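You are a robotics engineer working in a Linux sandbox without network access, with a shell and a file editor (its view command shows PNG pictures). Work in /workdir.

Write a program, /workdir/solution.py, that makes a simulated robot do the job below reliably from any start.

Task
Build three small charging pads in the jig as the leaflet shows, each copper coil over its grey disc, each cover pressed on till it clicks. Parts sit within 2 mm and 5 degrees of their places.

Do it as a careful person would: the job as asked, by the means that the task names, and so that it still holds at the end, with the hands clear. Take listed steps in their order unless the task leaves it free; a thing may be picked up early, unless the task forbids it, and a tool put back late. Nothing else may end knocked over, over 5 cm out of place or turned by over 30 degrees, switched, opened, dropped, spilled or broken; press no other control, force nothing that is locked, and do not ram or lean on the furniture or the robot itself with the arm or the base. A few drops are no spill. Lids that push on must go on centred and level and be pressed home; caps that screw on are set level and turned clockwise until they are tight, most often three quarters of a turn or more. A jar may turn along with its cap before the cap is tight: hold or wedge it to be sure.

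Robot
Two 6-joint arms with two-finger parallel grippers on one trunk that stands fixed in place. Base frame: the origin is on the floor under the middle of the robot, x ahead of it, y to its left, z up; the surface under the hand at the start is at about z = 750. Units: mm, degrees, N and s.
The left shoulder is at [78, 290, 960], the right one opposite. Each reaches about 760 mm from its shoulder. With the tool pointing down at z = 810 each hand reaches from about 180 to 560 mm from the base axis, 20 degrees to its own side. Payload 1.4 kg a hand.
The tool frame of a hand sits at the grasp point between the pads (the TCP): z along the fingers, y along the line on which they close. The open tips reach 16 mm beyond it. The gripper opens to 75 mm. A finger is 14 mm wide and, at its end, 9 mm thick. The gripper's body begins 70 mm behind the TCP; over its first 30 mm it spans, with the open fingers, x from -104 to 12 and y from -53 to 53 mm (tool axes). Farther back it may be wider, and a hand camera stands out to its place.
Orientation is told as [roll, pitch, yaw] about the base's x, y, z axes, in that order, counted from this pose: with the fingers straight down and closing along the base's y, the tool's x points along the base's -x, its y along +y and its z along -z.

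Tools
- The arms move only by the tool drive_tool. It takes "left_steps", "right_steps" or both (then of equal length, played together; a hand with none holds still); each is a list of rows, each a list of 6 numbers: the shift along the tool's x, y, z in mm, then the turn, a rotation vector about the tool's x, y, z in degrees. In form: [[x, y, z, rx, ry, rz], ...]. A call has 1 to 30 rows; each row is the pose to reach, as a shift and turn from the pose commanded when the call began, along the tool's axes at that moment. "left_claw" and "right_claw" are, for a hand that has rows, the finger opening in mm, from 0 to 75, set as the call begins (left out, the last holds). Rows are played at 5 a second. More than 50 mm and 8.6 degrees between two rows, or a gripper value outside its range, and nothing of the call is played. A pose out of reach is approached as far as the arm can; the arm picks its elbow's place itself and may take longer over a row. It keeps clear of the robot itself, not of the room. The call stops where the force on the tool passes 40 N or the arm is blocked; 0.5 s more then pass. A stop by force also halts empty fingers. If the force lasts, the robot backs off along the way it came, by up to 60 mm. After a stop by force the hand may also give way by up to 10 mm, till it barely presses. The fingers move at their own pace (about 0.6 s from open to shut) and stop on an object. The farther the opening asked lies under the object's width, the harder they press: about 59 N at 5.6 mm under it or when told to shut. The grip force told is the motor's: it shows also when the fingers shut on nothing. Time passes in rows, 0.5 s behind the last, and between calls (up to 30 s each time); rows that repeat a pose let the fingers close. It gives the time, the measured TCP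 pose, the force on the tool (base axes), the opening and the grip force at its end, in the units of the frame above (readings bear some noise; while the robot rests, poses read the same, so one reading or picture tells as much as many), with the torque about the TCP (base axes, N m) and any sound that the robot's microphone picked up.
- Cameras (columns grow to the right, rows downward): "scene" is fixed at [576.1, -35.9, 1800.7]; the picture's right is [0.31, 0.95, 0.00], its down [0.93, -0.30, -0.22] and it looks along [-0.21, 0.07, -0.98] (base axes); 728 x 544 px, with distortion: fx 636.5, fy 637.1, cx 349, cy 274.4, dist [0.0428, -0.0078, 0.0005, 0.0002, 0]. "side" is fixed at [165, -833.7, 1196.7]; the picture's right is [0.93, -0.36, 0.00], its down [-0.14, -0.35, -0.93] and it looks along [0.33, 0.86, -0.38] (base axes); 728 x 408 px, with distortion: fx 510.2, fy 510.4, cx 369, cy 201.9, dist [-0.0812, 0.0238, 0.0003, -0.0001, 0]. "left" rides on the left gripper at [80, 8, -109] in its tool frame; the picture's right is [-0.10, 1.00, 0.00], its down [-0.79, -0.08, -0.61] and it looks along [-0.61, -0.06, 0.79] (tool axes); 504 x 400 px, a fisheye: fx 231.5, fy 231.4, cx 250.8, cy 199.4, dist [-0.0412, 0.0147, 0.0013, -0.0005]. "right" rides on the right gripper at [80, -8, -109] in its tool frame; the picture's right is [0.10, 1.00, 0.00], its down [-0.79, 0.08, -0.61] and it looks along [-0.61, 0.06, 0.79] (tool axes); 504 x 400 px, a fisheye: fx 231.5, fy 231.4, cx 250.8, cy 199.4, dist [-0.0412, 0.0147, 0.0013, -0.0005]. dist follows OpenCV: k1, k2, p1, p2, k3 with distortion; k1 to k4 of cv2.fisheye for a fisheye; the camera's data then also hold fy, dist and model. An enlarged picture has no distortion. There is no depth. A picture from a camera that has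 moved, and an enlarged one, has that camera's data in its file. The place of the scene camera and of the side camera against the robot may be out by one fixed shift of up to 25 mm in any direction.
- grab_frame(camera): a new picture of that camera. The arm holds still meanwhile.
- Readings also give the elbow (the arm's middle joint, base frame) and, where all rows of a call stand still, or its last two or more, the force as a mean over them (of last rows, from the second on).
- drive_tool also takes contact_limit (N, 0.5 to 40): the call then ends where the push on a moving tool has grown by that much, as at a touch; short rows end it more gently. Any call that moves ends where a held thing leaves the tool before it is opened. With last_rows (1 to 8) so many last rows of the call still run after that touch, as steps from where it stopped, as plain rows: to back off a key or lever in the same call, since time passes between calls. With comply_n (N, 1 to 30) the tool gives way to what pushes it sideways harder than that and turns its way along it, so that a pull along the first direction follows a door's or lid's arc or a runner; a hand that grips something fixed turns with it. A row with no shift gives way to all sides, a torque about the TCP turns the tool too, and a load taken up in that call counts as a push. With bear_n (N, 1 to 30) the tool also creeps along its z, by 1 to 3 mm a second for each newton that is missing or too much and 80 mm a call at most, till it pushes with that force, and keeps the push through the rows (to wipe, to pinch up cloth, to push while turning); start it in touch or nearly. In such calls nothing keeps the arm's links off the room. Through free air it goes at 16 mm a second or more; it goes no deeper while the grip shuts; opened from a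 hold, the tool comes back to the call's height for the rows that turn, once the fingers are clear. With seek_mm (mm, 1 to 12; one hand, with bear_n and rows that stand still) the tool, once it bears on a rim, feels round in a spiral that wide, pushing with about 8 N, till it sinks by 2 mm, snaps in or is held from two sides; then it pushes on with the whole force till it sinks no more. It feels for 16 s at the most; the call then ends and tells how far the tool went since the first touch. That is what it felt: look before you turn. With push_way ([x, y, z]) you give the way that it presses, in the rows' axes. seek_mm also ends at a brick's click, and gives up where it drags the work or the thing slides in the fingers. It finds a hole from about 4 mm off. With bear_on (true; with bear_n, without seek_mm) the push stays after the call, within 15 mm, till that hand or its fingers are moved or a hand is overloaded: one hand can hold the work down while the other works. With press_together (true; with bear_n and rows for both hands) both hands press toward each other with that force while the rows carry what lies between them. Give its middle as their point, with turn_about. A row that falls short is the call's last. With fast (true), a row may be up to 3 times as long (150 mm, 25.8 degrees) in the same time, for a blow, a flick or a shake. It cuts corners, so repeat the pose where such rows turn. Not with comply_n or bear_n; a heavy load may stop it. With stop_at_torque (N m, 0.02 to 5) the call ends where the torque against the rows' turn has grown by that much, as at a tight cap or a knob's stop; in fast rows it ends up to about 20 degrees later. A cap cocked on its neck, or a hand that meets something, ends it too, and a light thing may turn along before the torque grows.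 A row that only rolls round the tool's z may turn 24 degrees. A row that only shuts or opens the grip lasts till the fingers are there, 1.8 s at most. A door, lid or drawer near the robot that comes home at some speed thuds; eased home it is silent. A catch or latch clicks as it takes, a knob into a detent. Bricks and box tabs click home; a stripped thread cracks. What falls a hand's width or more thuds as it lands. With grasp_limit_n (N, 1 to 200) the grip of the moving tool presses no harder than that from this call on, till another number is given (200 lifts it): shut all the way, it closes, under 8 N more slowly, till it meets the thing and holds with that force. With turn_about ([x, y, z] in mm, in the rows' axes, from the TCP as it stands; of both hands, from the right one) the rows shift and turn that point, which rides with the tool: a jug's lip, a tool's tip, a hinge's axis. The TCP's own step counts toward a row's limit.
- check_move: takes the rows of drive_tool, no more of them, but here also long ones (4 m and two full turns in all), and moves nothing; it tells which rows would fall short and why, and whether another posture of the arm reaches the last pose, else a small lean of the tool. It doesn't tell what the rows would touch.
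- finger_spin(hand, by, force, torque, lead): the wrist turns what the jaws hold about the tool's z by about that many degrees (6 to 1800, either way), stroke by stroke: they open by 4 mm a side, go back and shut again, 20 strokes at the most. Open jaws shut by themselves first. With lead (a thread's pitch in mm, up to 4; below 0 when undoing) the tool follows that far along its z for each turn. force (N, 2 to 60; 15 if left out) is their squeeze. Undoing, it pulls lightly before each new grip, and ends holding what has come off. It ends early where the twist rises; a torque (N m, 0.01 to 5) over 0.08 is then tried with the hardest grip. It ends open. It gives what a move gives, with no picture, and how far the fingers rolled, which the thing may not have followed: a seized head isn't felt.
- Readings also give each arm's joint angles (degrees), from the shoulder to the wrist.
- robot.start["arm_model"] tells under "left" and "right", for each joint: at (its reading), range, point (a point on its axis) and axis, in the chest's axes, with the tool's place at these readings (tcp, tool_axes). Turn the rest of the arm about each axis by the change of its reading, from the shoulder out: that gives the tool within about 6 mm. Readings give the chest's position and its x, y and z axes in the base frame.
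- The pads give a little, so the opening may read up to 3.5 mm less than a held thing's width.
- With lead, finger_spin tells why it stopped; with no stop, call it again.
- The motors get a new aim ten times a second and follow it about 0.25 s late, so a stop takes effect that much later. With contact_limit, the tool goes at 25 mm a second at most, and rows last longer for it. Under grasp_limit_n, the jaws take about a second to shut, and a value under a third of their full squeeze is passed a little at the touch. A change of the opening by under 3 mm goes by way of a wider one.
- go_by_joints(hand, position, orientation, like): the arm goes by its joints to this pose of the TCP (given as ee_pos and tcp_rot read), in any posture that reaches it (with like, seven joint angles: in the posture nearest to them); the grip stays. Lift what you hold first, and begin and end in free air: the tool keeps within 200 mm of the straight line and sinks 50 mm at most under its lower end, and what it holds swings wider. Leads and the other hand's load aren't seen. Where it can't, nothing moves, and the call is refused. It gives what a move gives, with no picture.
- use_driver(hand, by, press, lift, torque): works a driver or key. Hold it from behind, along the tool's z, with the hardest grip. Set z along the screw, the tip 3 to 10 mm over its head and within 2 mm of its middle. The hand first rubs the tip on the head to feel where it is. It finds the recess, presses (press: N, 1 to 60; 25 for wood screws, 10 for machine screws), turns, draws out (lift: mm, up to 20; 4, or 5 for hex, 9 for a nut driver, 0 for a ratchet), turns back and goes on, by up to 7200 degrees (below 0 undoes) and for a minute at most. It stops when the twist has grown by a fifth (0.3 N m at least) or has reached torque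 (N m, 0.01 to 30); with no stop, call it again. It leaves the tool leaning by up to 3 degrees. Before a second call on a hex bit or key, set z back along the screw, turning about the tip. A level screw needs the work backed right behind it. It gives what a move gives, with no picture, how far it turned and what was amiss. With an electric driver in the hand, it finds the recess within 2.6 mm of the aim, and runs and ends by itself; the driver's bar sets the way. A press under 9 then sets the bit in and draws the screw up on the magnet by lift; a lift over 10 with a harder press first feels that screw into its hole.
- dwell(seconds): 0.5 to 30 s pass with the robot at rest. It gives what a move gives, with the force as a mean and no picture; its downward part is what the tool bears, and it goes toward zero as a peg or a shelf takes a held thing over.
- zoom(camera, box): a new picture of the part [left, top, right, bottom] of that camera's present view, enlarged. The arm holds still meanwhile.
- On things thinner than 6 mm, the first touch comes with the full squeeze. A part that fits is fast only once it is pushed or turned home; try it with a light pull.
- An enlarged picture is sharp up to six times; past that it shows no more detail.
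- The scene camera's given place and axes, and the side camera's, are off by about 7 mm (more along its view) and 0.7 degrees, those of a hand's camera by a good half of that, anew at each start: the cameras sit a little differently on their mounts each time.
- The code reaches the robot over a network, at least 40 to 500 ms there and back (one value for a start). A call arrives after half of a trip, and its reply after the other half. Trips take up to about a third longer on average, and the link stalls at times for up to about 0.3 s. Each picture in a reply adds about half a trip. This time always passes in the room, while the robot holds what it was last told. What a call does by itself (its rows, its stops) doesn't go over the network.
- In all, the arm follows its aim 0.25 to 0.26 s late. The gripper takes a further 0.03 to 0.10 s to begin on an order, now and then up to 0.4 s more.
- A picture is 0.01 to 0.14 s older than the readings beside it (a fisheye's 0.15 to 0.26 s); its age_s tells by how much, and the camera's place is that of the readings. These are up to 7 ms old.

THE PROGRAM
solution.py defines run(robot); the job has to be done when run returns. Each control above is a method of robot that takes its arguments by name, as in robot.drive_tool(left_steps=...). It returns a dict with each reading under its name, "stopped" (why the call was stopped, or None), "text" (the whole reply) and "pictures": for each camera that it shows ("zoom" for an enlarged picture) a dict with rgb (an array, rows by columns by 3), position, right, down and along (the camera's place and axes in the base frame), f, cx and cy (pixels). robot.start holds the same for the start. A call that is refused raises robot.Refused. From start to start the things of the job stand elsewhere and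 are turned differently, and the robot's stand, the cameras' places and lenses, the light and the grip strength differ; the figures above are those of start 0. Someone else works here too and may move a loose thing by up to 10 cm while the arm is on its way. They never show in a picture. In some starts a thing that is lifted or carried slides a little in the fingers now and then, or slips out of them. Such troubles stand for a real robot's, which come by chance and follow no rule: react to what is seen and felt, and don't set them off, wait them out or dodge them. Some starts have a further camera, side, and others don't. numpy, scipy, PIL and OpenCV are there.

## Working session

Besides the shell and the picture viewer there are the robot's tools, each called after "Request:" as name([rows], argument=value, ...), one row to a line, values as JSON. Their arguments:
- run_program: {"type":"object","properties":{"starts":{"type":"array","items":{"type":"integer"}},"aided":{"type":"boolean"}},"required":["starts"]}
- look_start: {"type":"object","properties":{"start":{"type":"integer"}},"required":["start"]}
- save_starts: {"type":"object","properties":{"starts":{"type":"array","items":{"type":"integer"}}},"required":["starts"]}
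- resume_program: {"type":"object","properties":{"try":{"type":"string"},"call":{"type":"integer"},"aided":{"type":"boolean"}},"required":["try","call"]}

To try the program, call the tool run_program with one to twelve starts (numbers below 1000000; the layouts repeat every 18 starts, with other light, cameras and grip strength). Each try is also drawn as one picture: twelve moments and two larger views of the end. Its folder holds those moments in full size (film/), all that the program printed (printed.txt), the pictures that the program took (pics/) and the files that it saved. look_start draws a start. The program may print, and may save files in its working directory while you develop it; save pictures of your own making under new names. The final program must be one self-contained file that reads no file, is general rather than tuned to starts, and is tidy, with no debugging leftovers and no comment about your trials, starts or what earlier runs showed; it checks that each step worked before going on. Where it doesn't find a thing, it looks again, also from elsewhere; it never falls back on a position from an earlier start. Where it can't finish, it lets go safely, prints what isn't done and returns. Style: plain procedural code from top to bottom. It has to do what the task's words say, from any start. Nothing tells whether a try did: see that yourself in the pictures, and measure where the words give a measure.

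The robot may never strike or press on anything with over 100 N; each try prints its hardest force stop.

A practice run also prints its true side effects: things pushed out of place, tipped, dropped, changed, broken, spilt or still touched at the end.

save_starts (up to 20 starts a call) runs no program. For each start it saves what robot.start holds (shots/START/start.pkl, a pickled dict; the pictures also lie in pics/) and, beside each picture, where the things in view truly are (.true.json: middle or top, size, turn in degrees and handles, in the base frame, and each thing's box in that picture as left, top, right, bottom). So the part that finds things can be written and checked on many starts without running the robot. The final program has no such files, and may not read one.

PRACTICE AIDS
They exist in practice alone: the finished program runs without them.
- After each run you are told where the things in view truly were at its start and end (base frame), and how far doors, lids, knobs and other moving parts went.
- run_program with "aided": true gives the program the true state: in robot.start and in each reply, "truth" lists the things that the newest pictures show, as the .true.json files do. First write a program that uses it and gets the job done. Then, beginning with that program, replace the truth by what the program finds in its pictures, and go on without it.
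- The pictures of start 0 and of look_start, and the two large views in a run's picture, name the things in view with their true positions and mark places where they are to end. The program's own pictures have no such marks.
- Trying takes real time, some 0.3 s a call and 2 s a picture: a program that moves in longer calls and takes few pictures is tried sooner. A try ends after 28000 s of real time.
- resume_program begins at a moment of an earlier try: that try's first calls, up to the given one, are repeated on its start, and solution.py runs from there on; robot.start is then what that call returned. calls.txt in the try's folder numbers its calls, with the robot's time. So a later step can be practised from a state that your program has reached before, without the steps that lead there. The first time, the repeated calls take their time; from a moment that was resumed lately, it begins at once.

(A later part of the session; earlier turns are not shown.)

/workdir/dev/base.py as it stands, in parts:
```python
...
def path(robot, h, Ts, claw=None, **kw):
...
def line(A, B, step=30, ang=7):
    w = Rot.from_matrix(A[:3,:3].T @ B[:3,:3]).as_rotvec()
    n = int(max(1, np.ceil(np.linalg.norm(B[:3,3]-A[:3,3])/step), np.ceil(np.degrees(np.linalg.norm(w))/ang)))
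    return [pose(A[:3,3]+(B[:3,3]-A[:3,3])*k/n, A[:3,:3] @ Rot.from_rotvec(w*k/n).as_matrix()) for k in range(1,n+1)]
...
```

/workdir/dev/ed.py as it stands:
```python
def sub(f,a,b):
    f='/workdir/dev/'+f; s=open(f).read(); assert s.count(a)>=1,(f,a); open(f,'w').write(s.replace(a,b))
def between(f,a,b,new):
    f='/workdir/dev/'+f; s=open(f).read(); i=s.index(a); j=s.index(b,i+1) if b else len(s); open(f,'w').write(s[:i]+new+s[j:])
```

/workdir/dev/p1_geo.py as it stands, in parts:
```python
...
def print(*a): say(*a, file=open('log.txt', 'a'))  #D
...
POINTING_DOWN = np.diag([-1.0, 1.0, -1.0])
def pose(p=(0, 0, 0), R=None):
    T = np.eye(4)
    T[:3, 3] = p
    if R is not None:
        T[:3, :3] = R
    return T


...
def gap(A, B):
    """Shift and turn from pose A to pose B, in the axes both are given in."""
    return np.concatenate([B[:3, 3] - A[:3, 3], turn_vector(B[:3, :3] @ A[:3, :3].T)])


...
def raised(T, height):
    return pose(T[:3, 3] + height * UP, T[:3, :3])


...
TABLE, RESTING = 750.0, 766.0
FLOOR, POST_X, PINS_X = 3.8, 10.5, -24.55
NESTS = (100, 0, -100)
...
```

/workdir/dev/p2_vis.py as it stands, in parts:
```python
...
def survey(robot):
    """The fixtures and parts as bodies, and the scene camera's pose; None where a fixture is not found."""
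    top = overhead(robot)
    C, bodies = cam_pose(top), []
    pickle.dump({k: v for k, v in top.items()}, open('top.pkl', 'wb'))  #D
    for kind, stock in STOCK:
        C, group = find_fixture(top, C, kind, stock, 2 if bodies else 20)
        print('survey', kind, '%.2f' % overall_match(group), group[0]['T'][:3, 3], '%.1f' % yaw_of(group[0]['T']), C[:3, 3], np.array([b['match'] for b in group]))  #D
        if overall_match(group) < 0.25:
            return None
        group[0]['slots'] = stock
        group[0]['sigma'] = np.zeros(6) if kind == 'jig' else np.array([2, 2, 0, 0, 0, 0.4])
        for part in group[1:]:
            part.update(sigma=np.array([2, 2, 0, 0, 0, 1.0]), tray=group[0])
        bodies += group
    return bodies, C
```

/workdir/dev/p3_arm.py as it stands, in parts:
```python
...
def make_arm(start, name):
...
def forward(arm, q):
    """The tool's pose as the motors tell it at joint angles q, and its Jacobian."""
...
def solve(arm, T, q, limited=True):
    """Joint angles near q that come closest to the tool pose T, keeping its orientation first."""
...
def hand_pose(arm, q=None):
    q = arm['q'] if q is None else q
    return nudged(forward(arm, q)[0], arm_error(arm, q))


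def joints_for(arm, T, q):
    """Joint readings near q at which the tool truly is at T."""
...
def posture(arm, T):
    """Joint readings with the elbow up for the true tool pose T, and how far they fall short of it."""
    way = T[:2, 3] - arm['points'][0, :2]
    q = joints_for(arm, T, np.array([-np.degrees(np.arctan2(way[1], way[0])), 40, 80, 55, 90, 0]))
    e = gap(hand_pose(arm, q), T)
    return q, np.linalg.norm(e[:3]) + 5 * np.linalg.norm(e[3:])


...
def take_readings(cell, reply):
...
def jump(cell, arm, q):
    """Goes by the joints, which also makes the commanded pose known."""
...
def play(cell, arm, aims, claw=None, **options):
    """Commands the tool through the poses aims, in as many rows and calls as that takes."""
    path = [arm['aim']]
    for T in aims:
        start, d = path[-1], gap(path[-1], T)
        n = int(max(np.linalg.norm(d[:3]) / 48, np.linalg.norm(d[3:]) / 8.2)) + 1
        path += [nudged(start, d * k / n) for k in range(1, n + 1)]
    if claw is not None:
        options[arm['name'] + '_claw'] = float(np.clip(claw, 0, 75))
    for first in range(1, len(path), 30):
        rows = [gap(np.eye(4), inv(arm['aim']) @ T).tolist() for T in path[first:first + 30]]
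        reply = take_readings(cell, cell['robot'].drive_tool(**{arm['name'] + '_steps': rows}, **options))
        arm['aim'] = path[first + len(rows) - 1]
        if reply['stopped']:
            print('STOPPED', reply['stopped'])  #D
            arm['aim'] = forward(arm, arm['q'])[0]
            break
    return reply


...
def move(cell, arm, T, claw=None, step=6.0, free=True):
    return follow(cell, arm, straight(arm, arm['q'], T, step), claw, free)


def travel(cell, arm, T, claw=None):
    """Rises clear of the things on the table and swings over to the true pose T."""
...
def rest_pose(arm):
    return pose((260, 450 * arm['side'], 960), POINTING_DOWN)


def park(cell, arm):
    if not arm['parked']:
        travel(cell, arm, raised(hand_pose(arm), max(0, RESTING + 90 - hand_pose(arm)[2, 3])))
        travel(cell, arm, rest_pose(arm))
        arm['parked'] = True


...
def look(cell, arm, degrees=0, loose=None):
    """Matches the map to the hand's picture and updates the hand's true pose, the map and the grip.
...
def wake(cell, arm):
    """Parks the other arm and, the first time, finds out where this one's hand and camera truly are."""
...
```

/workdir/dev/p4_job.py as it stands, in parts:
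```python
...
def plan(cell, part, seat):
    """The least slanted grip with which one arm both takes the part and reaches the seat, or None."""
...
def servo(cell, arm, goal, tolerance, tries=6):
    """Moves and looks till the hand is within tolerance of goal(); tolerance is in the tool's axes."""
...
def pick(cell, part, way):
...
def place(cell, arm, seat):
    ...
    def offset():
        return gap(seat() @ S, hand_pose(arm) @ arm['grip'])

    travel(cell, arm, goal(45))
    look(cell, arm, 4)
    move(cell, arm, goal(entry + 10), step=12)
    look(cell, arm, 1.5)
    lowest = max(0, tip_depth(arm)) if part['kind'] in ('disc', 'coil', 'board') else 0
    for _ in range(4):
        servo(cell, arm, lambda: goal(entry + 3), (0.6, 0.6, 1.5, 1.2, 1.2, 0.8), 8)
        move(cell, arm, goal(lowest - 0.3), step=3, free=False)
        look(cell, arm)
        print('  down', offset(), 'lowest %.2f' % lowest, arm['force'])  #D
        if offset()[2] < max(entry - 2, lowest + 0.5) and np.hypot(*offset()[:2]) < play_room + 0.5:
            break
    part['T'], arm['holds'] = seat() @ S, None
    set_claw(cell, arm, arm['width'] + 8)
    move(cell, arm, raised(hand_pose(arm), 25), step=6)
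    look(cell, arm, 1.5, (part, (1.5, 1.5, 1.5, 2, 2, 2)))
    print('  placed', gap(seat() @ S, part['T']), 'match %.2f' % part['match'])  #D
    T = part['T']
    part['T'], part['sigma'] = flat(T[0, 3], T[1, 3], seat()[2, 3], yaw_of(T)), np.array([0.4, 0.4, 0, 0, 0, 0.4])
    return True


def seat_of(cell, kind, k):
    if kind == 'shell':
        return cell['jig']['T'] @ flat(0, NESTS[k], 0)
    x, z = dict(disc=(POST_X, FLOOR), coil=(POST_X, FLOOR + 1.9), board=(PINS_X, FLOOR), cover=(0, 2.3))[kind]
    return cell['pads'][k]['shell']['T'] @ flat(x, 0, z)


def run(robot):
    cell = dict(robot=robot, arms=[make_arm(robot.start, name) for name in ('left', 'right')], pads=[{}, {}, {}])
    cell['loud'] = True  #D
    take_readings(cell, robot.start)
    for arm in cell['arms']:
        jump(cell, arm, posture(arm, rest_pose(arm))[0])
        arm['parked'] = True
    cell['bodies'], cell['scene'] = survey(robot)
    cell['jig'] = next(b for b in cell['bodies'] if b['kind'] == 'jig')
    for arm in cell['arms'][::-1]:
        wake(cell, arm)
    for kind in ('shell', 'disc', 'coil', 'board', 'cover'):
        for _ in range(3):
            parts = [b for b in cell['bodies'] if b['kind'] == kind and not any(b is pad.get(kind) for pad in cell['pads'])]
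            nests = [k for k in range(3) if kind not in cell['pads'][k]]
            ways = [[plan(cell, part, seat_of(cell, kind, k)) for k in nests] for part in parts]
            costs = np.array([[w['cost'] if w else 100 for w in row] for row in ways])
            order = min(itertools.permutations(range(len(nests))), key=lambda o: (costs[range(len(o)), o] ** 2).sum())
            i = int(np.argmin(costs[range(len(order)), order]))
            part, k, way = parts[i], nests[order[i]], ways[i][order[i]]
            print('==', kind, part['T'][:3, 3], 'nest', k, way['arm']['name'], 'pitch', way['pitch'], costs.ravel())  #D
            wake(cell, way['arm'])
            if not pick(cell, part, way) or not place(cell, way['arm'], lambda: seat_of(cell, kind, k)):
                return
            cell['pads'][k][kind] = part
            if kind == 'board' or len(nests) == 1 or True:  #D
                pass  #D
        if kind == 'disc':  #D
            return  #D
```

```bash
cd /workdir; ls; ls runs; ls runs/012*/ | head -30; cat dev/build.sh; head -c 6000 runs/012*/log.txt
```

```text
a.png
b.png
c.png
dev
m0.png
m1.png
mont.py
pics
runs
shots
solution.py
start0
sum.py
002_start8
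003_start0
004_start0
005_start0
005_start4
005_start6
006_start0
007_start0
007_start4
008_start4
009_start4
010_start4
011_start4
012_start4
calls.txt
film
film.png
log.txt
look000.pkl
look001.pkl
look002.pkl
look003.pkl
look004.pkl
look005.pkl
look006.pkl
look007.pkl
look008.pkl
look009.pkl
look010.pkl
look011.pkl
look012.pkl
look013.pkl
look014.pkl
look015.pkl
look016.pkl
look017.pkl
look018.pkl
look019.pkl
look020.pkl
look021.pkl
look022.pkl
look023.pkl
look024.pkl
look025.pkl
#!/bin/bash
cd /workdir/dev
if [ "$1" = final ]; then cat p1_geo.py p2_vis.py p3_arm.py p4_job.py | grep -v '  #D$' | python -c "
import sys,re
s=re.sub(r'\n{4,}','\n\n\n',sys.stdin.read()); print(s.rstrip())" > ../solution.py
else cat p1_geo.py p2_vis.py p3_arm.py p4_job.py > ../solution.py; fi
cd .. && python -c "import solution" && wc -l solution.py
survey peg board 0.56 [433.8  -10.24 766.  ] 0.4 [ 588.     12.6  1726.65] [0.7  0.43 0.41 0.41 0.56 0.6  0.62 0.54 0.55 0.5 ]
survey jig 0.68 [275.08 -21.28 766.  ] -0.3 [ 588.     12.6  1722.02] [0.68]
survey rack 0.48 [369.12 295.04 766.  ] -3.3 [ 588.     12.6  1726.54] [0.68 0.48 0.45 0.4 ]
survey rack 0.69 [ 332.83 -318.93  766.  ] -0.4 [ 588.     12.6  1720.09] [0.61 0.74 0.75 0.68]
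   move 22.7s dq [ 62.53  22.39 -14.32  -8.88  -0.8   60.33] miss [-0.3   1.81 -0.7   0.5   0.4   0.1 ] lag [ 0.   -0.11  0.07  0.01  0.25  0.04] [0.27 1.14 0.66 0.65 0.51 0.57]
mount right [-1.77 -1.15  0.92 -0.13  0.23 -0.29] [0.71 0.71 0.71 0.71 0.71 0.71 0.71]
  look 2 r 0.70 [0.7  0.7  0.7  0.31] off [-28.62 -13.05  -1.03  -0.36  -0.09   2.85] ji:0.68/563 ra:0.85/55 co:0.78/109 cpu 1.7
   move 32.5s dq [-0.  0. -0.  0.  0.  0.] miss [ 0.45 -0.65  0.06  0.04 -0.02 -0.05] lag [ 0.   -0.11  0.07  0.01  0.25  0.04] [0.27 1.14 0.66 0.65 0.51 0.57]
   move 37.0s dq [-59.65 -20.29  10.9    9.2    0.4  -56.93] miss [-1.42 -0.95  0.72 -0.69  0.52  0.13] lag [-0.08 -0.08  0.07 -0.07 -0.04  0.01] [0.32 1.12 0.66 0.6  0.34 0.59]
   move 41.8s dq [ 67.84  27.99 -23.02  -5.64  -0.64  67.34] miss [-1.15 -1.29 -1.1  -0.4   0.5   0.  ] lag [ 0.   -0.07 -0.02  0.03  0.25  0.  ] [0.27 1.16 0.71 0.63 0.52 0.55]
mount left [ 4.61  0.91 -3.82 -0.23  0.04  0.01] [0.72 0.72 0.72 0.72 0.72 0.72 0.72]
  look 5 l 0.68 [0.68 0.68 0.68 0.25] off [-28.4   -7.03  -1.25  -1.05   2.16   0.96] ji:0.68/578 ra:0.90/27 cpu 1.7
== shell [269.28 300.73 766.  ] nest 0 left pitch 0 [2.09 2.09 2.09 3.09 3.09 3.09 4.09 4.09 4.09]
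   move 55.1s dq [-48.65 -30.25  54.87 -25.74   2.71  36.99] miss [ 0.14  0.51  1.16  0.35 -0.02 -0.04] lag [-0.05  0.02  0.04 -0.08  0.11 -0.02] [0.3  1.1  0.75 0.68 0.43 0.54]
  look 6 l 0.58 [0.58 0.58 0.57 0.58] off [-8.51 -2.37  5.58 -0.88 -0.53 -0.36] pe:0.88/42 ra:0.82/109 sh:0.53/203 sh:0.51/222 sh:0.50/119 cpu 1.5
   move 59.5s dq [  0.54   9.53   2.49 -11.63   0.52   1.02] miss [-2.92 -0.13 -1.96 -0.22  0.63  0.16] lag [ 0.01 -0.1  -0.02 -0.1   0.13 -0.02] [0.34 1.01 0.71 0.69 0.44 0.54]
  look 7 l 0.57 [0.57 0.57] off [ 0.92  1.83  0.15 -0.17 -0.22  0.28] pe:0.86/16 ra:0.76/117 sh:0.52/252 sh:0.54/275 sh:0.54/37 cpu 0.6
  servo [2.33 0.87 2.03 0.38 0.34 0.53]
  servo [ 2.33  0.87 13.97  0.38  0.34  0.53]
   move 62.8s dq [ 0.83  2.57  1.25 -4.24  0.21  0.25] miss [-1.31 -0.36 -0.33 -0.07  0.09  0.22] lag [ 0.01 -0.08 -0.08 -0.08  0.14 -0.07] [0.35 1.03 0.68 0.68 0.45 0.52]
  look 8 l 0.55  off [-0.03 -0.42 -0.26 -0.09 -0.02 -0.06] ra:0.67/110 sh:0.53/267 sh:0.55/279 sh:0.58/22 cpu 0.2
  servo [0.12 0.23 0.64 0.14 0.08 0.18]
  closed 55.0
  look 9 l 0.53  off [-0.14  0.04 -0.27 -0.03 -0.05 -0.01] ra:0.65/108 sh:0.47/254 sh:0.55/293 sh:0.60/20 cpu 0.2
   move 69.3s dq [-0.14 -5.   -1.78  6.72 -0.01 -0.06] miss [ 0.76  0.29  0.19 -0.02 -0.28  0.2 ] lag [ 0.04 -0.05 -0.11  0.    0.14 -0.07] [0.33 1.   0.7  0.75 0.45 0.52]
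  look 10 l 0.61 [0.61 0.61] off [ 0.08 -1.01 -0.32  0.03 -0.03 -0.17] pe:0.86/25 ra:0.83/97 sh:0.55/260 sh:0.52/60 he:0.49/255 cpu 0.7
  grip vs plan [-0.28 -0.2  -2.15 -0.56 -0.07  0.26] after lift [ 0.06  0.04 -0.12 -0.52  0.1  -0.06] width 55.0
   move 76.5s dq [ 48.65  16.06 -29.58  12.56  -1.59 -38.52] miss [-1.33  0.95  0.2   0.38 -0.21  0.11] lag [-0.03  0.05 -0.23  0.   -0.03 -0.19] [0.3  1.05 0.77 0.76 0.56 0.61]
  look 11 l 0.63 [0.63 0.63] off [ 2.32  2.15 -0.73  0.39 -0.43  0.28] pe:0.85/40 bo:0.49/85 bo:0.43/92 ji:0.66/485 ra:0.90/32 he:0.51/255 cpu 0.9
   move 80.1s dq [ 0.07  3.86  2.13 -6.14 -1.04 -0.33] miss [-1.49  1.51 -1.75  0.33  0.06 -0.09] lag [-0.05  0.03 -0.35  0.07 -0.09 -0.18] [0.29 1.04 0.69 0.71 0.6  0.61]
  look 12 l 0.53 [0.53 0.53] off [ 0.03  0.59 -0.09  0.13 -0.03  0.  ] pe:0.64/67 di:0.11/26 di:0.02/22 di:0.18/16 bo:0.53/91 bo:0.06/17 bo:0.45/98 ji:0.60/443 ra:0.88/27 he:0.47/256 cpu 1.3
  servo [1.36 2.15 5.47 0.47 0.03 0.2 ]
   move 83.9s dq [-0.03  0.93  0.01 -1.25 -0.36  0.18] miss [-0.18  1.11 -0.17  0.12  0.07 -0.  ] lag [-0.05  0.03 -0.35  0.06 -0.1  -0.16] [0.29 1.05 0.69 0.72 0.61 0.63]
  look 13 l 0.49  off [-0.42 -0.48 -0.06  0.    0.05 -0.21] pe:0.57/75 di:0.16/32 di:0.04/26 di:0.07/19 bo:0.31/93 bo:0.09/22 bo:0.45/100 ji:0.61/450 ra:0.88/25 he:0.44/256 cpu 0.5
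  servo [0.41 0.23 0.37 0.18 0.32 0.19]
   move 87.2s dq [ 0.    0.87  0.7  -1.95  0.06  0.21] miss [-0.22  0.05  0.95  0.08  0.06 -0.21] lag [-0.05  0.03 -0.35  0.06 -0.1  -0.16] [0.29 1.05 0.69 0.72 0.61 0.63]
  look 14 l 0.47  off [ 0.   -0.19  0.11 -0.06  0.1  -0.01] pe:0.53/83 di:0.16/39 di:0.17/29 di:0.13/24 co:0.11/18 bo:0.19/95 bo:0.15/32 bo:0.47/102 ji:0.60/487 ra:0.88/24 he:0.41/239 cpu 0.4
  down [ 0.64 -0.34  0.41 -0.09 -0.05 -0.13] lowest 0.00 [ 1.  -0.6  4.3]
   move 92.7s dq [-0.03 -3.44 -1.46  4.91 -0.02 -0.05] miss [-0.2   0.33 -1.42  0.21  0.27  0.04] lag [-0.05 -0.08 -0.31  0.02 -0.1  -0.16] [0.29 1.14 0.66 0.69 0.61 0.63]
  look 15 l 0.57 [0.57 0.57] off [-0.41 -0.4  -1.12 -0.04  0.07 -0.02] pe:0.74/57 bo:0.52/89 bo:0.42/95 ji:0.65/483 ra:0.89/28 sh:0.48/219 cpu 1.1
  placed [ 0.56 -0.31  0.09 -0.01  0.38 -0.14] match 0.48
== shell [369.53 294.98 766.  ] nest 1 left pitch 0 [3.1 3.1 4.1 4.1]
   move 100.5s dq [-44.24  -5.65   0.21   6.36   1.85  42.84] miss [-3.01  0.2   0.78 -0.12  0.5  -0.01] lag [ 0.   -0.01 -0.36 -0.16 -0.08 -0.11] [0.26 1.1  0.63 0.6  0.62 0.66]
  look 16 l 0.60 [0.6 0.6] off [-0.2  -1.59  1.61  0.17 -0.38 -0.04] pe:0.81/92 di:0.49/102 ra:0.80/149 sh:0.55/208 sh:0.51/228 cpu 0.7
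   move 104.2s dq [ 0.06  5.34  3.13 -8.55 -0.04  0.14] miss [ 0.89 -1.1   0.64 -0.05 -0.3  -0.13] lag [ 0.    0.04 -0.38 -0.1  -0.08 -0.12] [0.26 1.12 0.62 0.56 0.62 0.65]
  look 17 l 0.60 [0.6 0.6] off [-0.14  0.53  0.53  0.01  0.13  0.1 ] pe:0.84/65 di:0.37/71 ra:0.81/156 sh:0.55/246 sh:0.54/258 cpu 0.7
  servo [0.54 1.85 1.14 0.18 0.01 0.07]
  servo [ 0.54  1.85 17.14  0.18  0.01  0.07]
   move 107.7s dq [ 0.1   2.23  1.36 -3.43  0.04  0.14] miss [ 1.92 -1.41  0.13 
```

View /workdir/start0/pics/000_scene.png

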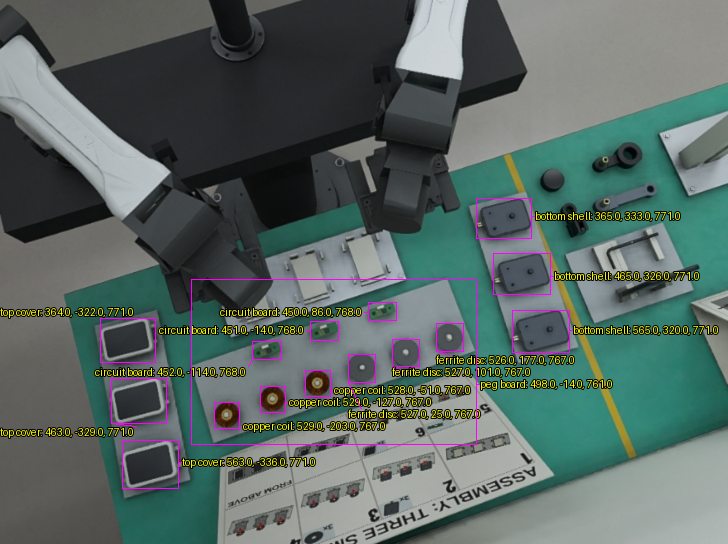

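```bash
cd /workdir; grep -E "^==|down|placed|closed|grip vs|STOP" runs/012*/log.txt; tail -42 runs/012*/log.txt | cut -c1-230
```

```text
== shell [269.28 300.73 766.  ] nest 0 left pitch 0 [2.09 2.09 2.09 3.09 3.09 3.09 4.09 4.09 4.09]
  closed 55.0
  grip vs plan [-0.28 -0.2  -2.15 -0.56 -0.07  0.26] after lift [ 0.06  0.04 -0.12 -0.52  0.1  -0.06] width 55.0
  down [ 0.64 -0.34  0.41 -0.09 -0.05 -0.13] lowest 0.00 [ 1.  -0.6  4.3]
  placed [ 0.56 -0.31  0.09 -0.01  0.38 -0.14] match 0.48
== shell [369.53 294.98 766.  ] nest 1 left pitch 0 [3.1 3.1 4.1 4.1]
  closed 55.3
  grip vs plan [ 0.18 -0.2  -0.52  1.51 -0.22  0.04] after lift [ 0.07  0.01 -0.14  0.93  0.04 -0.  ] width 55.3
  down [ 0.08  0.52  3.42 -0.04 -0.14  0.02] lowest 0.00 [-1.   2.3  4. ]
  down [ 0.28 -0.72  3.36 -0.32 -0.31  0.06] lowest 0.00 [0.2 1.3 3.1]
  down [-1.5   1.29  4.58 -0.11  0.03  0.04] lowest 0.00 [-0.7 -0.6  4.1]
  down [ 1.17 -0.03  2.99  0.08 -0.18  0.28] lowest 0.00 [0.1 1.1 3. ]
  placed [ 0.87 -0.1   0.07 -0.25  0.51  0.11] match 0.47
== shell [469.34 289.36 766.  ] nest 2 left pitch 0 [4.1]
  closed 55.5
  grip vs plan [ 0.15 -0.13 -1.01  0.79 -0.02 -0.18] after lift [-0.08 -0.02 -0.02  0.13 -0.36  0.06] width 55.5
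  down [ 0.37  0.16  0.84  0.04 -0.19  0.18] lowest 0.00 [-1.5  2.2  2.6]
  placed [0.56 0.11 0.36 0.3  0.2  0.2 ] match 0.46
== disc [461.96 180.23 766.  ] nest 0 left pitch 10 [14.19 14.19 14.19 14.48 14.48 14.48 14.86 14.86 14.86]
  closed 44.2
  grip vs plan [-0.23 -0.17  0.01  0.06 -0.05 -0.02] after lift [-0.28  0.09  0.03  0.13  0.65 -0.02] width 44.2
  down [ 0.94 -0.22  5.31 -0.25 -0.12  0.08] lowest 1.64 [-2.4  3.7  5.2]
  down [ 0.13  0.09  4.91 -0.48  1.14  0.  ] lowest 1.64 [-0.6  0.2  5.6]
  down [ 0.81 -0.73  5.12 -0.49  1.41 -0.04] lowest 1.64 [-0.3  0.7  6.1]
  down [-0.45 -0.35  3.81  0.29 -0.23 -0.08] lowest 1.64 [ 0.  -0.5  5.1]
  placed [-0.27 -0.01  0.14  0.1   0.09 -0.12] match 0.37
== disc [461.96 104.   766.  ] nest 1 left pitch 10 [14.47 14.47 14.86 14.86]
  closed 44.0
  grip vs plan [-0.71 -0.02 -0.36 -0.07 -0.32  0.17] after lift [-0.28 -0.04 -0.   -0.28  0.8   0.05] width 44.0
  down [-0.41  0.    3.16 -0.17  0.2   0.01] lowest 2.31 [ 0.4 -0.7  3.7]
  placed [-0.54  0.09 -0.22  0.07 -0.02  0.04] match 0.31
== disc [463.2   27.84 766.  ] nest 2 left pitch 10 [14.86]
  closed 43.6
  grip vs plan [ 0.24 -0.21  1.71 -0.02 -0.25  0.06] after lift [-0.04  0.11  0.17 -0.44  0.65  0.07] width 43.6
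  down [ 0.91 -1.36  6.44 -0.44  0.34 -0.07] lowest 0.00 [-0.5  1.4  4.4]
  down [ 0.6  -2.05  6.18 -0.16  0.33 -0.17] lowest 0.00 [-0.3 -0.4  5.1]
  down [ 0.39 -0.35  5.35 -0.51  0.22  0.08] lowest 0.00 [-1.6  2.6  3.8]
  down [-0.17  0.2   4.92 -0.28 -0.48  0.04] lowest 0.00 [-1.8  2.4  4.2]
  placed [ 0.14  0.31  0.03  0.07  0.28 -0.03] match 0.33
  servo [1.86 0.79 0.75 0.03 0.37 0.38]
   move 473.5s dq [ 0.34 -0.4   0.56 -0.4   0.3  -0.07] miss [ 0.5   0.85 -0.68  0.25  0.1   0.02] lag [ 0.06 -0.3  -0.27 -0.02  0.09  0.07] [0.28 1.53 0.62 0.56 0.74 0.48]
  look 117 l 0.55  off [ 0.08 -0.38 -0.03 -0.04  0.    0.04] pe:0.83/48 di:0.49/77 bo:0.45/99 bo:0.50/79 ji:0.60/370 sh:0.52/280 sh:0.42/195 ra:0.82/32 co:0.73/91 he:0.35/69 cpu 0.6
  servo [1.11 0.33 0.53 0.05 0.05 0.17]
   move 476.5s dq [ 0.14 -0.2   0.26 -0.13  0.02 -0.04] miss [-0.76 -0.93 -0.11 -0.01  0.08 -0.02] lag [ 0.05 -0.32 -0.24 -0.04  0.09  0.07] [0.27 1.54 0.63 0.57 0.74 0.48]
  look 118 l 0.55  off [-0.01  0.48  0.13  0.02 -0.01 -0.03] pe:0.83/47 di:0.49/76 bo:0.45/98 bo:0.50/78 ji:0.61/367 sh:0.52/277 sh:0.41/192 ra:0.82/33 co:0.73/94 he:0.37/68 cpu 0.6
  servo [0.25 0.66 0.23 0.07 0.13 0.09]
   move 480.2s dq [-0.04  0.44  1.34 -1.91  0.08  0.05] miss [-0.07 -0.9   5.29 -0.02  0.06 -0.04] lag [ 0.05 -0.32 -0.24 -0.04  0.09  0.07] [0.27 1.54 0.63 0.57 0.74 0.48]
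  look 119 l 0.55  off [-0.05 -1.04  1.24 -0.16 -0.07 -0.07] pe:0.83/48 di:0.49/78 bo:0.45/100 bo:0.48/77 ji:0.61/363 sh:0.53/273 sh:0.43/196 ra:0.82/33 co:0.73/95 he:0.37/68 cpu 0.4
  down [ 0.6  -2.05  6.18 -0.16  0.33 -0.17] lowest 0.00 [-0.3 -0.4  5.1]
  servo [0.69 2.01 2.81 0.16 0.33 0.17]
   move 483.0s dq [ 0.07 -0.84  0.89 -0.08  0.39  0.19] miss [ 1.76 -1.91 -1.26 -0.03 -0.18 -0.15] lag [ 0.05 -0.4  -0.16 -0.05  0.08  0.1 ] [0.27 1.58 0.67 0.57 0.73 0.5 ]
  look 120 l 0.55  off [-0.1   0.71 -1.67  0.14  0.09 -0.03] pe:0.84/48 di:0.49/78 bo:0.46/100 bo:0.49/77 ji:0.61/364 sh:0.53/275 sh:0.43/198 ra:0.82/33 co:0.73/92 he:0.38/69 cpu 0.4
  servo [2.14 1.28 2.58 0.05 0.02 0.14]
   move 485.7s dq [ 0.12 -0.84  0.98 -0.13 -0.01  0.25] miss [ 0.88 -1.24  1.85 -0.31 -0.03 -0.01] lag [ 0.05 -0.39 -0.12 -0.06  0.08  0.1 ] [0.27 1.57 0.68 0.58 0.73 0.5 ]
  look 121 l 0.56  off [ 0.52  0.27  0.15  0.07 -0.04  0.01] pe:0.84/49 di:0.49/77 bo:0.46/98 bo:0.49/77 ji:0.61/362 sh:0.53/278 sh:0.42/194 ra:0.83/33 co:0.74/95 he:0.41/68 cpu 0.6
  servo [1.72 1.22 2.01 0.04 0.13 0.13]
   move 488.6s dq [ 0.07 -0.26  0.98 -0.63 -0.09 -0.05] miss [ 0.47 -0.52  0.93 -0.11 -0.02  0.05] lag [ 0.06 -0.39 -0.09 -0.07  0.08  0.1 ] [0.27 1.57 0.69 0.58 0.73 0.5 ]
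  look 122 l 0.55  off [ 0.19  0.08 -0.07  0.08 -0.08  0.06] pe:0.83/49 di:0.49/77 bo:0.45/98 bo:0.49/78 ji:0.60/364 sh:0.53/278 sh:0.42/192 ra:0.83/32 co:0.73/95 he:0.40/69 cpu 0.5
  servo [1.3  0.78 1.09 0.   0.06 0.08]
   move 491.4s dq [ 0.07 -0.25  0.73 -0.46 -0.05 -0.01] miss [ 0.7  -0.48  1.12  0.03 -0.04  0.1 ] lag [ 0.06 -0.41 -0.03 -0.12  0.08  0.1 ] [0.27 1.58 0.71 0.6  0.73 0.5 ]
  look 123 l 0.56  off [-0.13 -0.11  0.08 -0.06  0.08 -0.03] pe:0.84/49 di:0.49/77 bo:0.44/98 bo:0.50/77 ji:0.61/363 sh:0.53/278 sh:0.42/191 ra:0.83/33 co:0.74/95 he:0.41/69 cpu 0.4
  servo [1.04 0.86 1.3  0.05 0.12 0.07]
   move 494.2s dq [ 0.03 -0.13  0.56 -0.33 -0.07 -0.03] miss [ 0.2   0.02  0.1  -0.07  0.08  0.06] lag [ 0.06 -0.41 -0.03 -0.12  0.1   0.1 ] [0.27 1.58 0.71 0.6  0.72 0.5 ]
  look 124 l 0.56  off [-0.25 -0.05 -0.02  0.04 -0.07 -0.04] pe:0.84/49 di:0.49/77 bo:0.46/98 bo:0.51/78 ji:0.61/365 sh:0.53/277 sh:0.43/192 ra:0.84/32 co:0.74/94 he:0.38/69 cpu 0.4
  servo [0.45 0.13 0.13 0.18 0.01 0.07]
   move 497.5s dq [ 0.08  0.83  0.66 -1.34  0.09  0.  ] miss [-0.73  0.18  4.18  0.09 -0.01 -0.09] lag [ 0.06 -0.41 -0.03 -0.12  0.1   0.1 ] [0.27 1.58 0.71 0.6  0.72 0.5 ]
  look 125 l 0.55  off [ 0.61 -0.25  1.65 -0.29  0.03  0.08] pe:0.84/47 di:0.49/78 bo:0.45/99 bo:0.49/79 ji:0.61/367 sh:0.52/274 sh:0.43/194 ra:0.83/32 co:0.73/92 he:0.36/68 cpu 0.4
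  down [ 0.39 -0.35  5.35 -0.51  0.22  0.08] lowest 0.00 [-1.6  2.6  3.8]
  servo [0.46 0.21 3.65 0.51 0.23 0.08]
   move 500.2s dq [ 0.19 -0.04 -0.84  1.2   0.47  0.05] miss [ 1.62 -2.27  5.42 -0.31 -0.43 -0.14] lag [ 0.05 -0.41  0.17 -0.25  0.07  0.1 ] [0.27 1.58 0.54 0.5  0.7  0.5 ]
  look 126 l 0.56  off [-0.22  0.07 -0.76  0.06  0.09 -0.03] pe:0.85/49 di:0.49/76 bo:0.48/98 bo:0.47/75 ji:0.62/359 sh:0.52/275 sh:0.43/193 ra:0.83/33 co:0.74/99 he:0.41/68 cpu 0.5
  servo [1.9  2.54 4.4  0.16 0.14 0.1 ]
   move 503.2s dq [-0.03 -0.61  2.22 -1.66 -0.18  0.1 ] miss [-0.08  0.46  0.2   0.21  0.2   0.03] lag [ 0.05 -0.43  0.22 -0.31  0.08  0.1 ] [0.27 1.59 0.56 0.53 0.69 0.5 ]
  look 127 l 0.55  off [-0.51  0.04 -0.82  0.21 -0.09 -0.1 ] pe:0.83/49 di:0.49/76 bo:0.45/98 bo:0.50/78 ji:0.61/373 sh:0.51/275 sh:0.43/191 ra:0.83/31 co:0.73/92 he:0.36/68 cpu 0.4
  servo [0.03 0.41 0.59 0.18 0.14 0.07]
   move 506.4s dq [ 0.04  0.53  1.08 -1.85  0.03 -0.02] miss [-0.75  1.28  3.84  0.28  0.12  0.02] lag [ 0.05 -0.43  0.22 -0.31  0.08  0.1 ] [0.27 1.59 0.56 0.53 0.69 0.5 ]
  look 128 l 0.55  off [ 0.   -0.53  1.36 -0.22 -0.06  0.01] pe:0.84/48 di:0.50/77 bo:0.45/98 bo:0.49/79 ji:0.61/371 sh:0.51/274 sh:0.44/192 ra:0.83/31 co:0.74/90 he:0.37/68 cpu 0.5
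  down [-0.17  0.2   4.92 -0.28 -0.48  0.04] lowest 0.00 [-1.8  2.4  4.2]
   move 511.9s dq [-0.04 -1.76 -2.61  4.4  -0.02 -0.06] miss [ 0.06  0.6   1.33 -0.22 -0.13 -0.03] lag [ 0.05 -0.35  0.07 -0.23  0.08  0.12] [0.27 1.56 0.68 0.59 0.69 0.49]
  look 129 l 0.55 [0.55 0.55] off [-0.72  0.03 -1.22  0.15  0.21 -0.01] pe:0.87/51 di:0.46/71 di:0.33/64 bo:0.44/92 bo:0.49/82 ji:0.61/407 sh:0.34/15 sh:0.51/258 sh:0.46/222 ra:0.84/32 co:0.75/106 cpu 1.3
  placed [ 0.14  0.31  0.03  0.07  0.28 -0.03] match 0.33
```

```bash
cd /workdir; ls runs/008*/ runs/009*/ runs/010*/ | grep -v "^look" | head -40; head -c 900 runs/012*/calls.txt; ls dev
```

```text
runs/008_start4/:
calls.txt
film
film.png
pics
printed.txt
solution.py

runs/009_start4/:
calls.txt
film
film.png
pics
printed.txt
solution.py

runs/010_start4/:
calls.txt
film
film.png
log.pkl
pics
printed.txt
solution.py
1 1.6 s go_by_joints
2 3.4 s go_by_joints
3 4.2 s zoom
4 5.7 s zoom
5 6.7 s zoom
6 8.1 s zoom
7 8.9 s zoom
8 9.8 s zoom
9 22.7 s drive_tool
10 24.2 s drive_tool
11 24.8 s zoom
12 26.9 s drive_tool
13 27.3 s zoom
14 28.5 s zoom
15 32.5 s drive_tool
16 37.0 s drive_tool
17 41.8 s drive_tool
18 43.3 s drive_tool
19 43.7 s zoom
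20 45.5 s drive_tool
21 45.9 s zoom
22 47.2 s zoom
23 55.1 s drive_tool
24 55.4 s zoom
25 59.5 s drive_tool
26 59.9 s zoom
27 62.8 s drive_tool
28 63.2 s zoom
29 65.8 s drive_tool
30 66.1 s zoom
31 69.3 s drive_tool
32 69.7 s zoom
33 76.5 s drive_tool
34 76.9 s zoom
35 80.1 s drive_tool
36 80.5 s zoom
37 83.9 s drive_tool
38 84.3 s zoom
39 87.2 s drive_tool
40 87.6 s zoom
41 90.2 s drive_tool
42 92.7 s drive_tool
43 93.1 s zoom
44 100.5 s drive_tool
45 100.9 s zoom
46 104.2 s drive_tool
47 104.6 s zoom
48 107.7 s drive_tool
49 108.1 s zoom
50 110.2 s drive_tool
51 110an1.py
an2.py
an3.py
base.py
build.sh
bund.py
dbg.py
ed.py
eng.py
g1.py
g2.py
g3.py
g4.py
g5.py
geo.py
kin.py
p1_geo.py
p2_vis.py
p3_arm.py
p4_job.py
plot.py
rect.py
show.py
t_plan.py
t_survey.py
top.pkl
```

```bash
cd /workdir/dev; cat > /tmp/e1.py <<'EOF'
import sys; sys.path.insert(0,'/workdir/dev')
from ed import *
sub('p1_geo.py',"FLOOR, POST_X, PINS_X = 3.8,","FLOOR, POST_X, PINS_X = 3.9,")
sub('p2_vis.py',"        group[0]['slots'] = stock\n","        group[0]['slots'] = stock\n        group[0]['T'] = raised(group[0]['T'], 2 * (kind == 'jig'))\n")
sub('p3_arm.py',"        arm['aim'] = path[first + len(rows) - 1]\n","""        arm['aim'] = path[first + len(rows) - 1]
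        pickle.dump(dict(name=arm['name'], aim=solve(arm, arm['aim'], arm['q'], False), q=arm['q'], J=forward(arm, arm['q'])[1], w=np.r_[arm['force'], reply[arm['name'] + '_torque']], opt=options, stopped=reply['stopped'], text=reply['text'], held=bool(arm['holds'])), open('moves.pkl', 'ab'))  #D
        [print('SOUND', line) for line in reply['text'].splitlines() if any(w in line.lower() for w in ('sound', 'click', 'hear', 'thud'))]  #D
""")
between('p4_job.py',"    for _ in range(4):\n        servo(","    part['T'], arm['holds'] = seat() @ S, None","""    for _ in range(4):
        servo(cell, arm, lambda: goal(entry + 3), (0.6, 0.6, 1.5, 1.2, 1.2, 0.8), 8)
        for depth in (0.5, 6, 12):
            move(cell, arm, goal(lowest - depth), step=3, free=False)
            look(cell, arm)
            print('  down', depth, offset(), 'lowest %.2f' % lowest, arm['force'])  #D
            if offset()[2] < lowest + 1 or np.hypot(*offset()[:2]) > 2.5:
                break
        if offset()[2] < max(entry - 2.5, lowest + 1) and np.hypot(*offset()[:2]) < play_room + 0.5:
            break
    move(cell, arm, hand_pose(arm), free=False)
""")
between('p4_job.py',"def run(robot):",None,'''def press(cell, k):
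    cover = cell['pads'][k]['cover']
    arm = cell['arms'][k == 2]
    wake(cell, arm)

    def goal(height):
        return cell['pads'][k]['shell']['T'] @ pose((1, 0, 12.3 + 16 + height), POINTING_DOWN)

    travel(cell, arm, goal(35), 0)
    look(cell, arm, 4)
    for force in (10, 20, 30):
        servo(cell, arm, lambda: goal(5), (1.5, 1.5, 2, 2, 2, 4))
        move(cell, arm, goal(-1), step=3, free=False)
        look(cell, arm)
        print('  touch', gap(goal(0), hand_pose(arm)), arm['force'])
        reply = play(cell, arm, [arm['aim']] * 12, bear_n=force)
        print('  PRESS', force, reply['text'])
        look(cell, arm)
        print('  pressed', gap(goal(0), hand_pose(arm)), arm['force'])
        jump(cell, arm, joints_for(arm, goal(25), arm['q']))
        look(cell, arm, 3, (cover, (1, 1, 2, 2, 2, 2)))
        print('  cover', gap(seat_of(cell, 'cover', k), cover['T']))


def CHECKPOINT(cell):  #D
    pickle.dump({k: v for k, v in cell.items() if k != 'robot'}, open('cp_%d.pkl' % cell['time'], 'wb'))  #D
    print('CHECKPOINT', cell['time'])  #D


def run(robot):
    cell = dict(robot=robot, arms=[make_arm(robot.start, name) for name in ('left', 'right')], pads=[{}, {}, {}])
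    cell['loud'] = True  #D
    take_readings(cell, robot.start)
    for arm in cell['arms']:
        jump(cell, arm, posture(arm, rest_pose(arm))[0])
        arm['parked'] = True
    cell['bodies'], cell['scene'] = survey(robot)
    cell['jig'] = next(b for b in cell['bodies'] if b['kind'] == 'jig')
    for arm in cell['arms'][::-1]:
        wake(cell, arm)
    for kind in ('shell', 'disc', 'coil', 'board', 'cover'):
        for _ in range(3):
            parts = [b for b in cell['bodies'] if b['kind'] == kind and not any(b is pad.get(kind) for pad in cell['pads'])]
            nests = [k for k in range(3) if kind not in cell['pads'][k]]
            ways = [[plan(cell, part, seat_of(cell, kind, k)) for k in nests] for part in parts]
            costs = np.array([[w['cost'] if w else 100 for w in row] for row in ways])
            order = min(itertools.permutations(range(len(nests))), key=lambda o: (costs[range(len(o)), o] ** 2).sum())
            i = int(np.argmin(costs[range(len(order)), order]))
            part, k, way = parts[i], nests[order[i]], ways[i][order[i]]
            print('==', kind, part['T'][:3, 3], 'nest', k, way['arm']['name'], 'pitch', way['pitch'], costs.ravel())  #D
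            wake(cell, way['arm'])
            if not pick(cell, part, way) or not place(cell, way['arm'], lambda: seat_of(cell, kind, k)):
                return
            cell['pads'][k][kind] = part
            CHECKPOINT(cell)  #D
    for k in range(3):
        press(cell, k)
    for arm in cell['arms']:
        park(cell, arm)
''')
EOF
python /tmp/e1.py && ./build.sh
```

```text
1066 solution.py
```

Request:
run_program(starts=[4], aided=true)

```text
start 4: the program ran to its end; ended at 193 s after 96 calls; force stops 0; side effects: none; picture: runs/013_start4/film.png
truly, at the start (base frame, mm): bottom shell middle [299.0, 305.0, 771.0], turned -3.0 degrees; ferrite disc middle [493.0, 192.0, 767.0], turned -89.0 degrees; copper coil middle [495.0, -36.0, 767.0], turned -89.0 degrees; circuit board middle [417.0, 101.0, 768.0], turned -89.0 degrees; bottom shell middle [399.0, 300.0, 771.0], turned -3.0 degrees; ferrite disc middle [494.0, 116.0, 767.0], turned -89.0 degrees; copper coil middle [496.0, -112.0, 767.0], turned -89.0 degrees; circuit board middle [418.0, 1.0, 768.0], turned -89.0 degrees; bottom shell middle [499.0, 295.0, 771.0], turned -3.0 degrees; ferrite disc middle [494.0, 40.0, 767.0], turned -89.0 degrees; copper coil middle [497.0, -188.0, 767.0], turned -89.0 degrees; circuit board middle [419.0, -99.0, 768.0], turned -89.0 degrees; top cover middle [264.0, -307.0, 771.0], turned -1.0 degrees; top cover middle [364.0, -308.0, 771.0], turned -1.0 degrees; top cover middle [464.0, -309.0, 771.0], turned -1.0 degrees; shell board middle [399.0, 307.0, 758.0], turned -93.0 degrees
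truly, at the end (base frame, mm): bottom shell middle [300.0, 90.0, 773.0], turned -90.0 degrees; ferrite disc middle [493.0, 192.0, 767.0], turned -89.0 degrees; copper coil middle [495.0, -36.0, 767.0], turned -89.0 degrees; circuit board middle [417.0, 101.0, 768.0], turned -89.0 degrees; bottom shell middle [300.0, -10.0, 773.0], turned -90.0 degrees; ferrite disc middle [494.0, 116.0, 767.0], turned -89.0 degrees; copper coil middle [496.0, -112.0, 767.0], turned -89.0 degrees; circuit board middle [418.0, 1.0, 768.0], turned -89.0 degrees; bottom shell middle [499.0, 295.0, 771.0], turned -3.0 degrees; ferrite disc middle [494.0, 40.0, 767.0], turned -89.0 degrees; copper coil middle [497.0, -188.0, 767.0], turned -89.0 degrees; circuit board middle [419.0, -99.0, 768.0], turned -89.0 degrees; top cover middle [264.0, -307.0, 771.0], turned -1.0 degrees; top cover middle [364.0, -308.0, 771.0], turned -1.0 degrees; top cover middle [464.0, -309.0, 771.0], turned -1.0 degrees; shell board middle [399.0, 307.0, 758.0], turned -93.0 degrees
```

```bash
cd /workdir; grep -E "^==|down|placed|closed|grip vs|STOP|SOUND" runs/013*/log.txt; tail -8 runs/013*/log.txt | cut -c1-230
```

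```text
== shell [269.29 300.72 766.  ] nest 0 left pitch 0 [2.09 2.09 2.09 3.09 3.09 3.09 4.09 4.09 4.09]
  closed 55.2
  grip vs plan [ 0.01 -0.15 -1.88 -0.54  0.04  0.06] after lift [ 0.07  0.05 -0.14 -0.45  0.16 -0.02] width 55.2
  down 0.5 [ 0.52 -0.26  0.24  0.34 -0.01 -0.06] lowest 0.00 [ 0.6 -0.4  4.4]
  placed [ 0.72 -0.27 -0.19 -0.14  0.69 -0.  ] match 0.48
== shell [369.65 295.73 766.  ] nest 1 left pitch 0 [3.1 3.1 4.1 4.1]
  closed 55.3
  grip vs plan [ 0.07 -0.21  0.3   1.38 -0.18 -0.04] after lift [ 0.04 -0.01 -0.12  0.9   0.05  0.03] width 55.3
  down 0.5 [ 1.02 -0.43  1.04 -0.03 -0.05 -0.08] lowest 0.00 [0.1 0.4 2.7]
  down 6 [ 0.89 -0.32 -0.21  0.07  0.6   0.07] lowest 0.00 [1.7 0.  5.5]
  placed [ 0.69 -0.33 -0.1  -0.03  0.85  0.01] match 0.48
== shell [469.95 290.25 766.  ] nest 2 left pitch 0 [4.1]
  look 38 l 0.63  off [ 0.39 -0.08  0.08 -0.   -0.1  -0.03] pe:0.75/119 di:0.60/81 ra:0.73/113 sh:0.56/269 cpu 0.2
  servo [0.04 1.06 2.26 0.32 0.08 0.04]
   move 189.8s dq [ 0.04 -0.32  0.01 -0.01  0.03  0.08] miss [-2.26 -1.81 -1.72 -0.15  0.37 -0.11] lag [ 0.1  -0.17 -0.15  0.08 -0.01  0.07] [0.28 1.29 0.72 0.64 0.57 0.64]
  look 39 l 0.63  off [-0.45  1.04 -0.21 -0.04  0.06  0.14] pe:0.75/119 di:0.60/82 ra:0.74/114 sh:0.56/268 cpu 0.1
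  servo [0.08 1.51 1.94 0.42 0.08 0.13]
   move 192.2s dq [ 0.03 -0.26 -0.03 -0.14  0.02 -0.1 ] miss [-2.21 -0.85 -1.64 -0.08  0.32  0.04] lag [ 0.1  -0.17 -0.15  0.09 -0.01  0.04] [0.28 1.29 0.72 0.63 0.57 0.67]
  look 40 l 0.63  off [-0.18  0.07  0.16 -0.03  0.07  0.1 ] pe:0.75/119 di:0.60/82 ra:0.74/113 sh:0.56/268 cpu 0.1
  servo [0.06 1.21 1.63 0.35 0.08 0.11]
```

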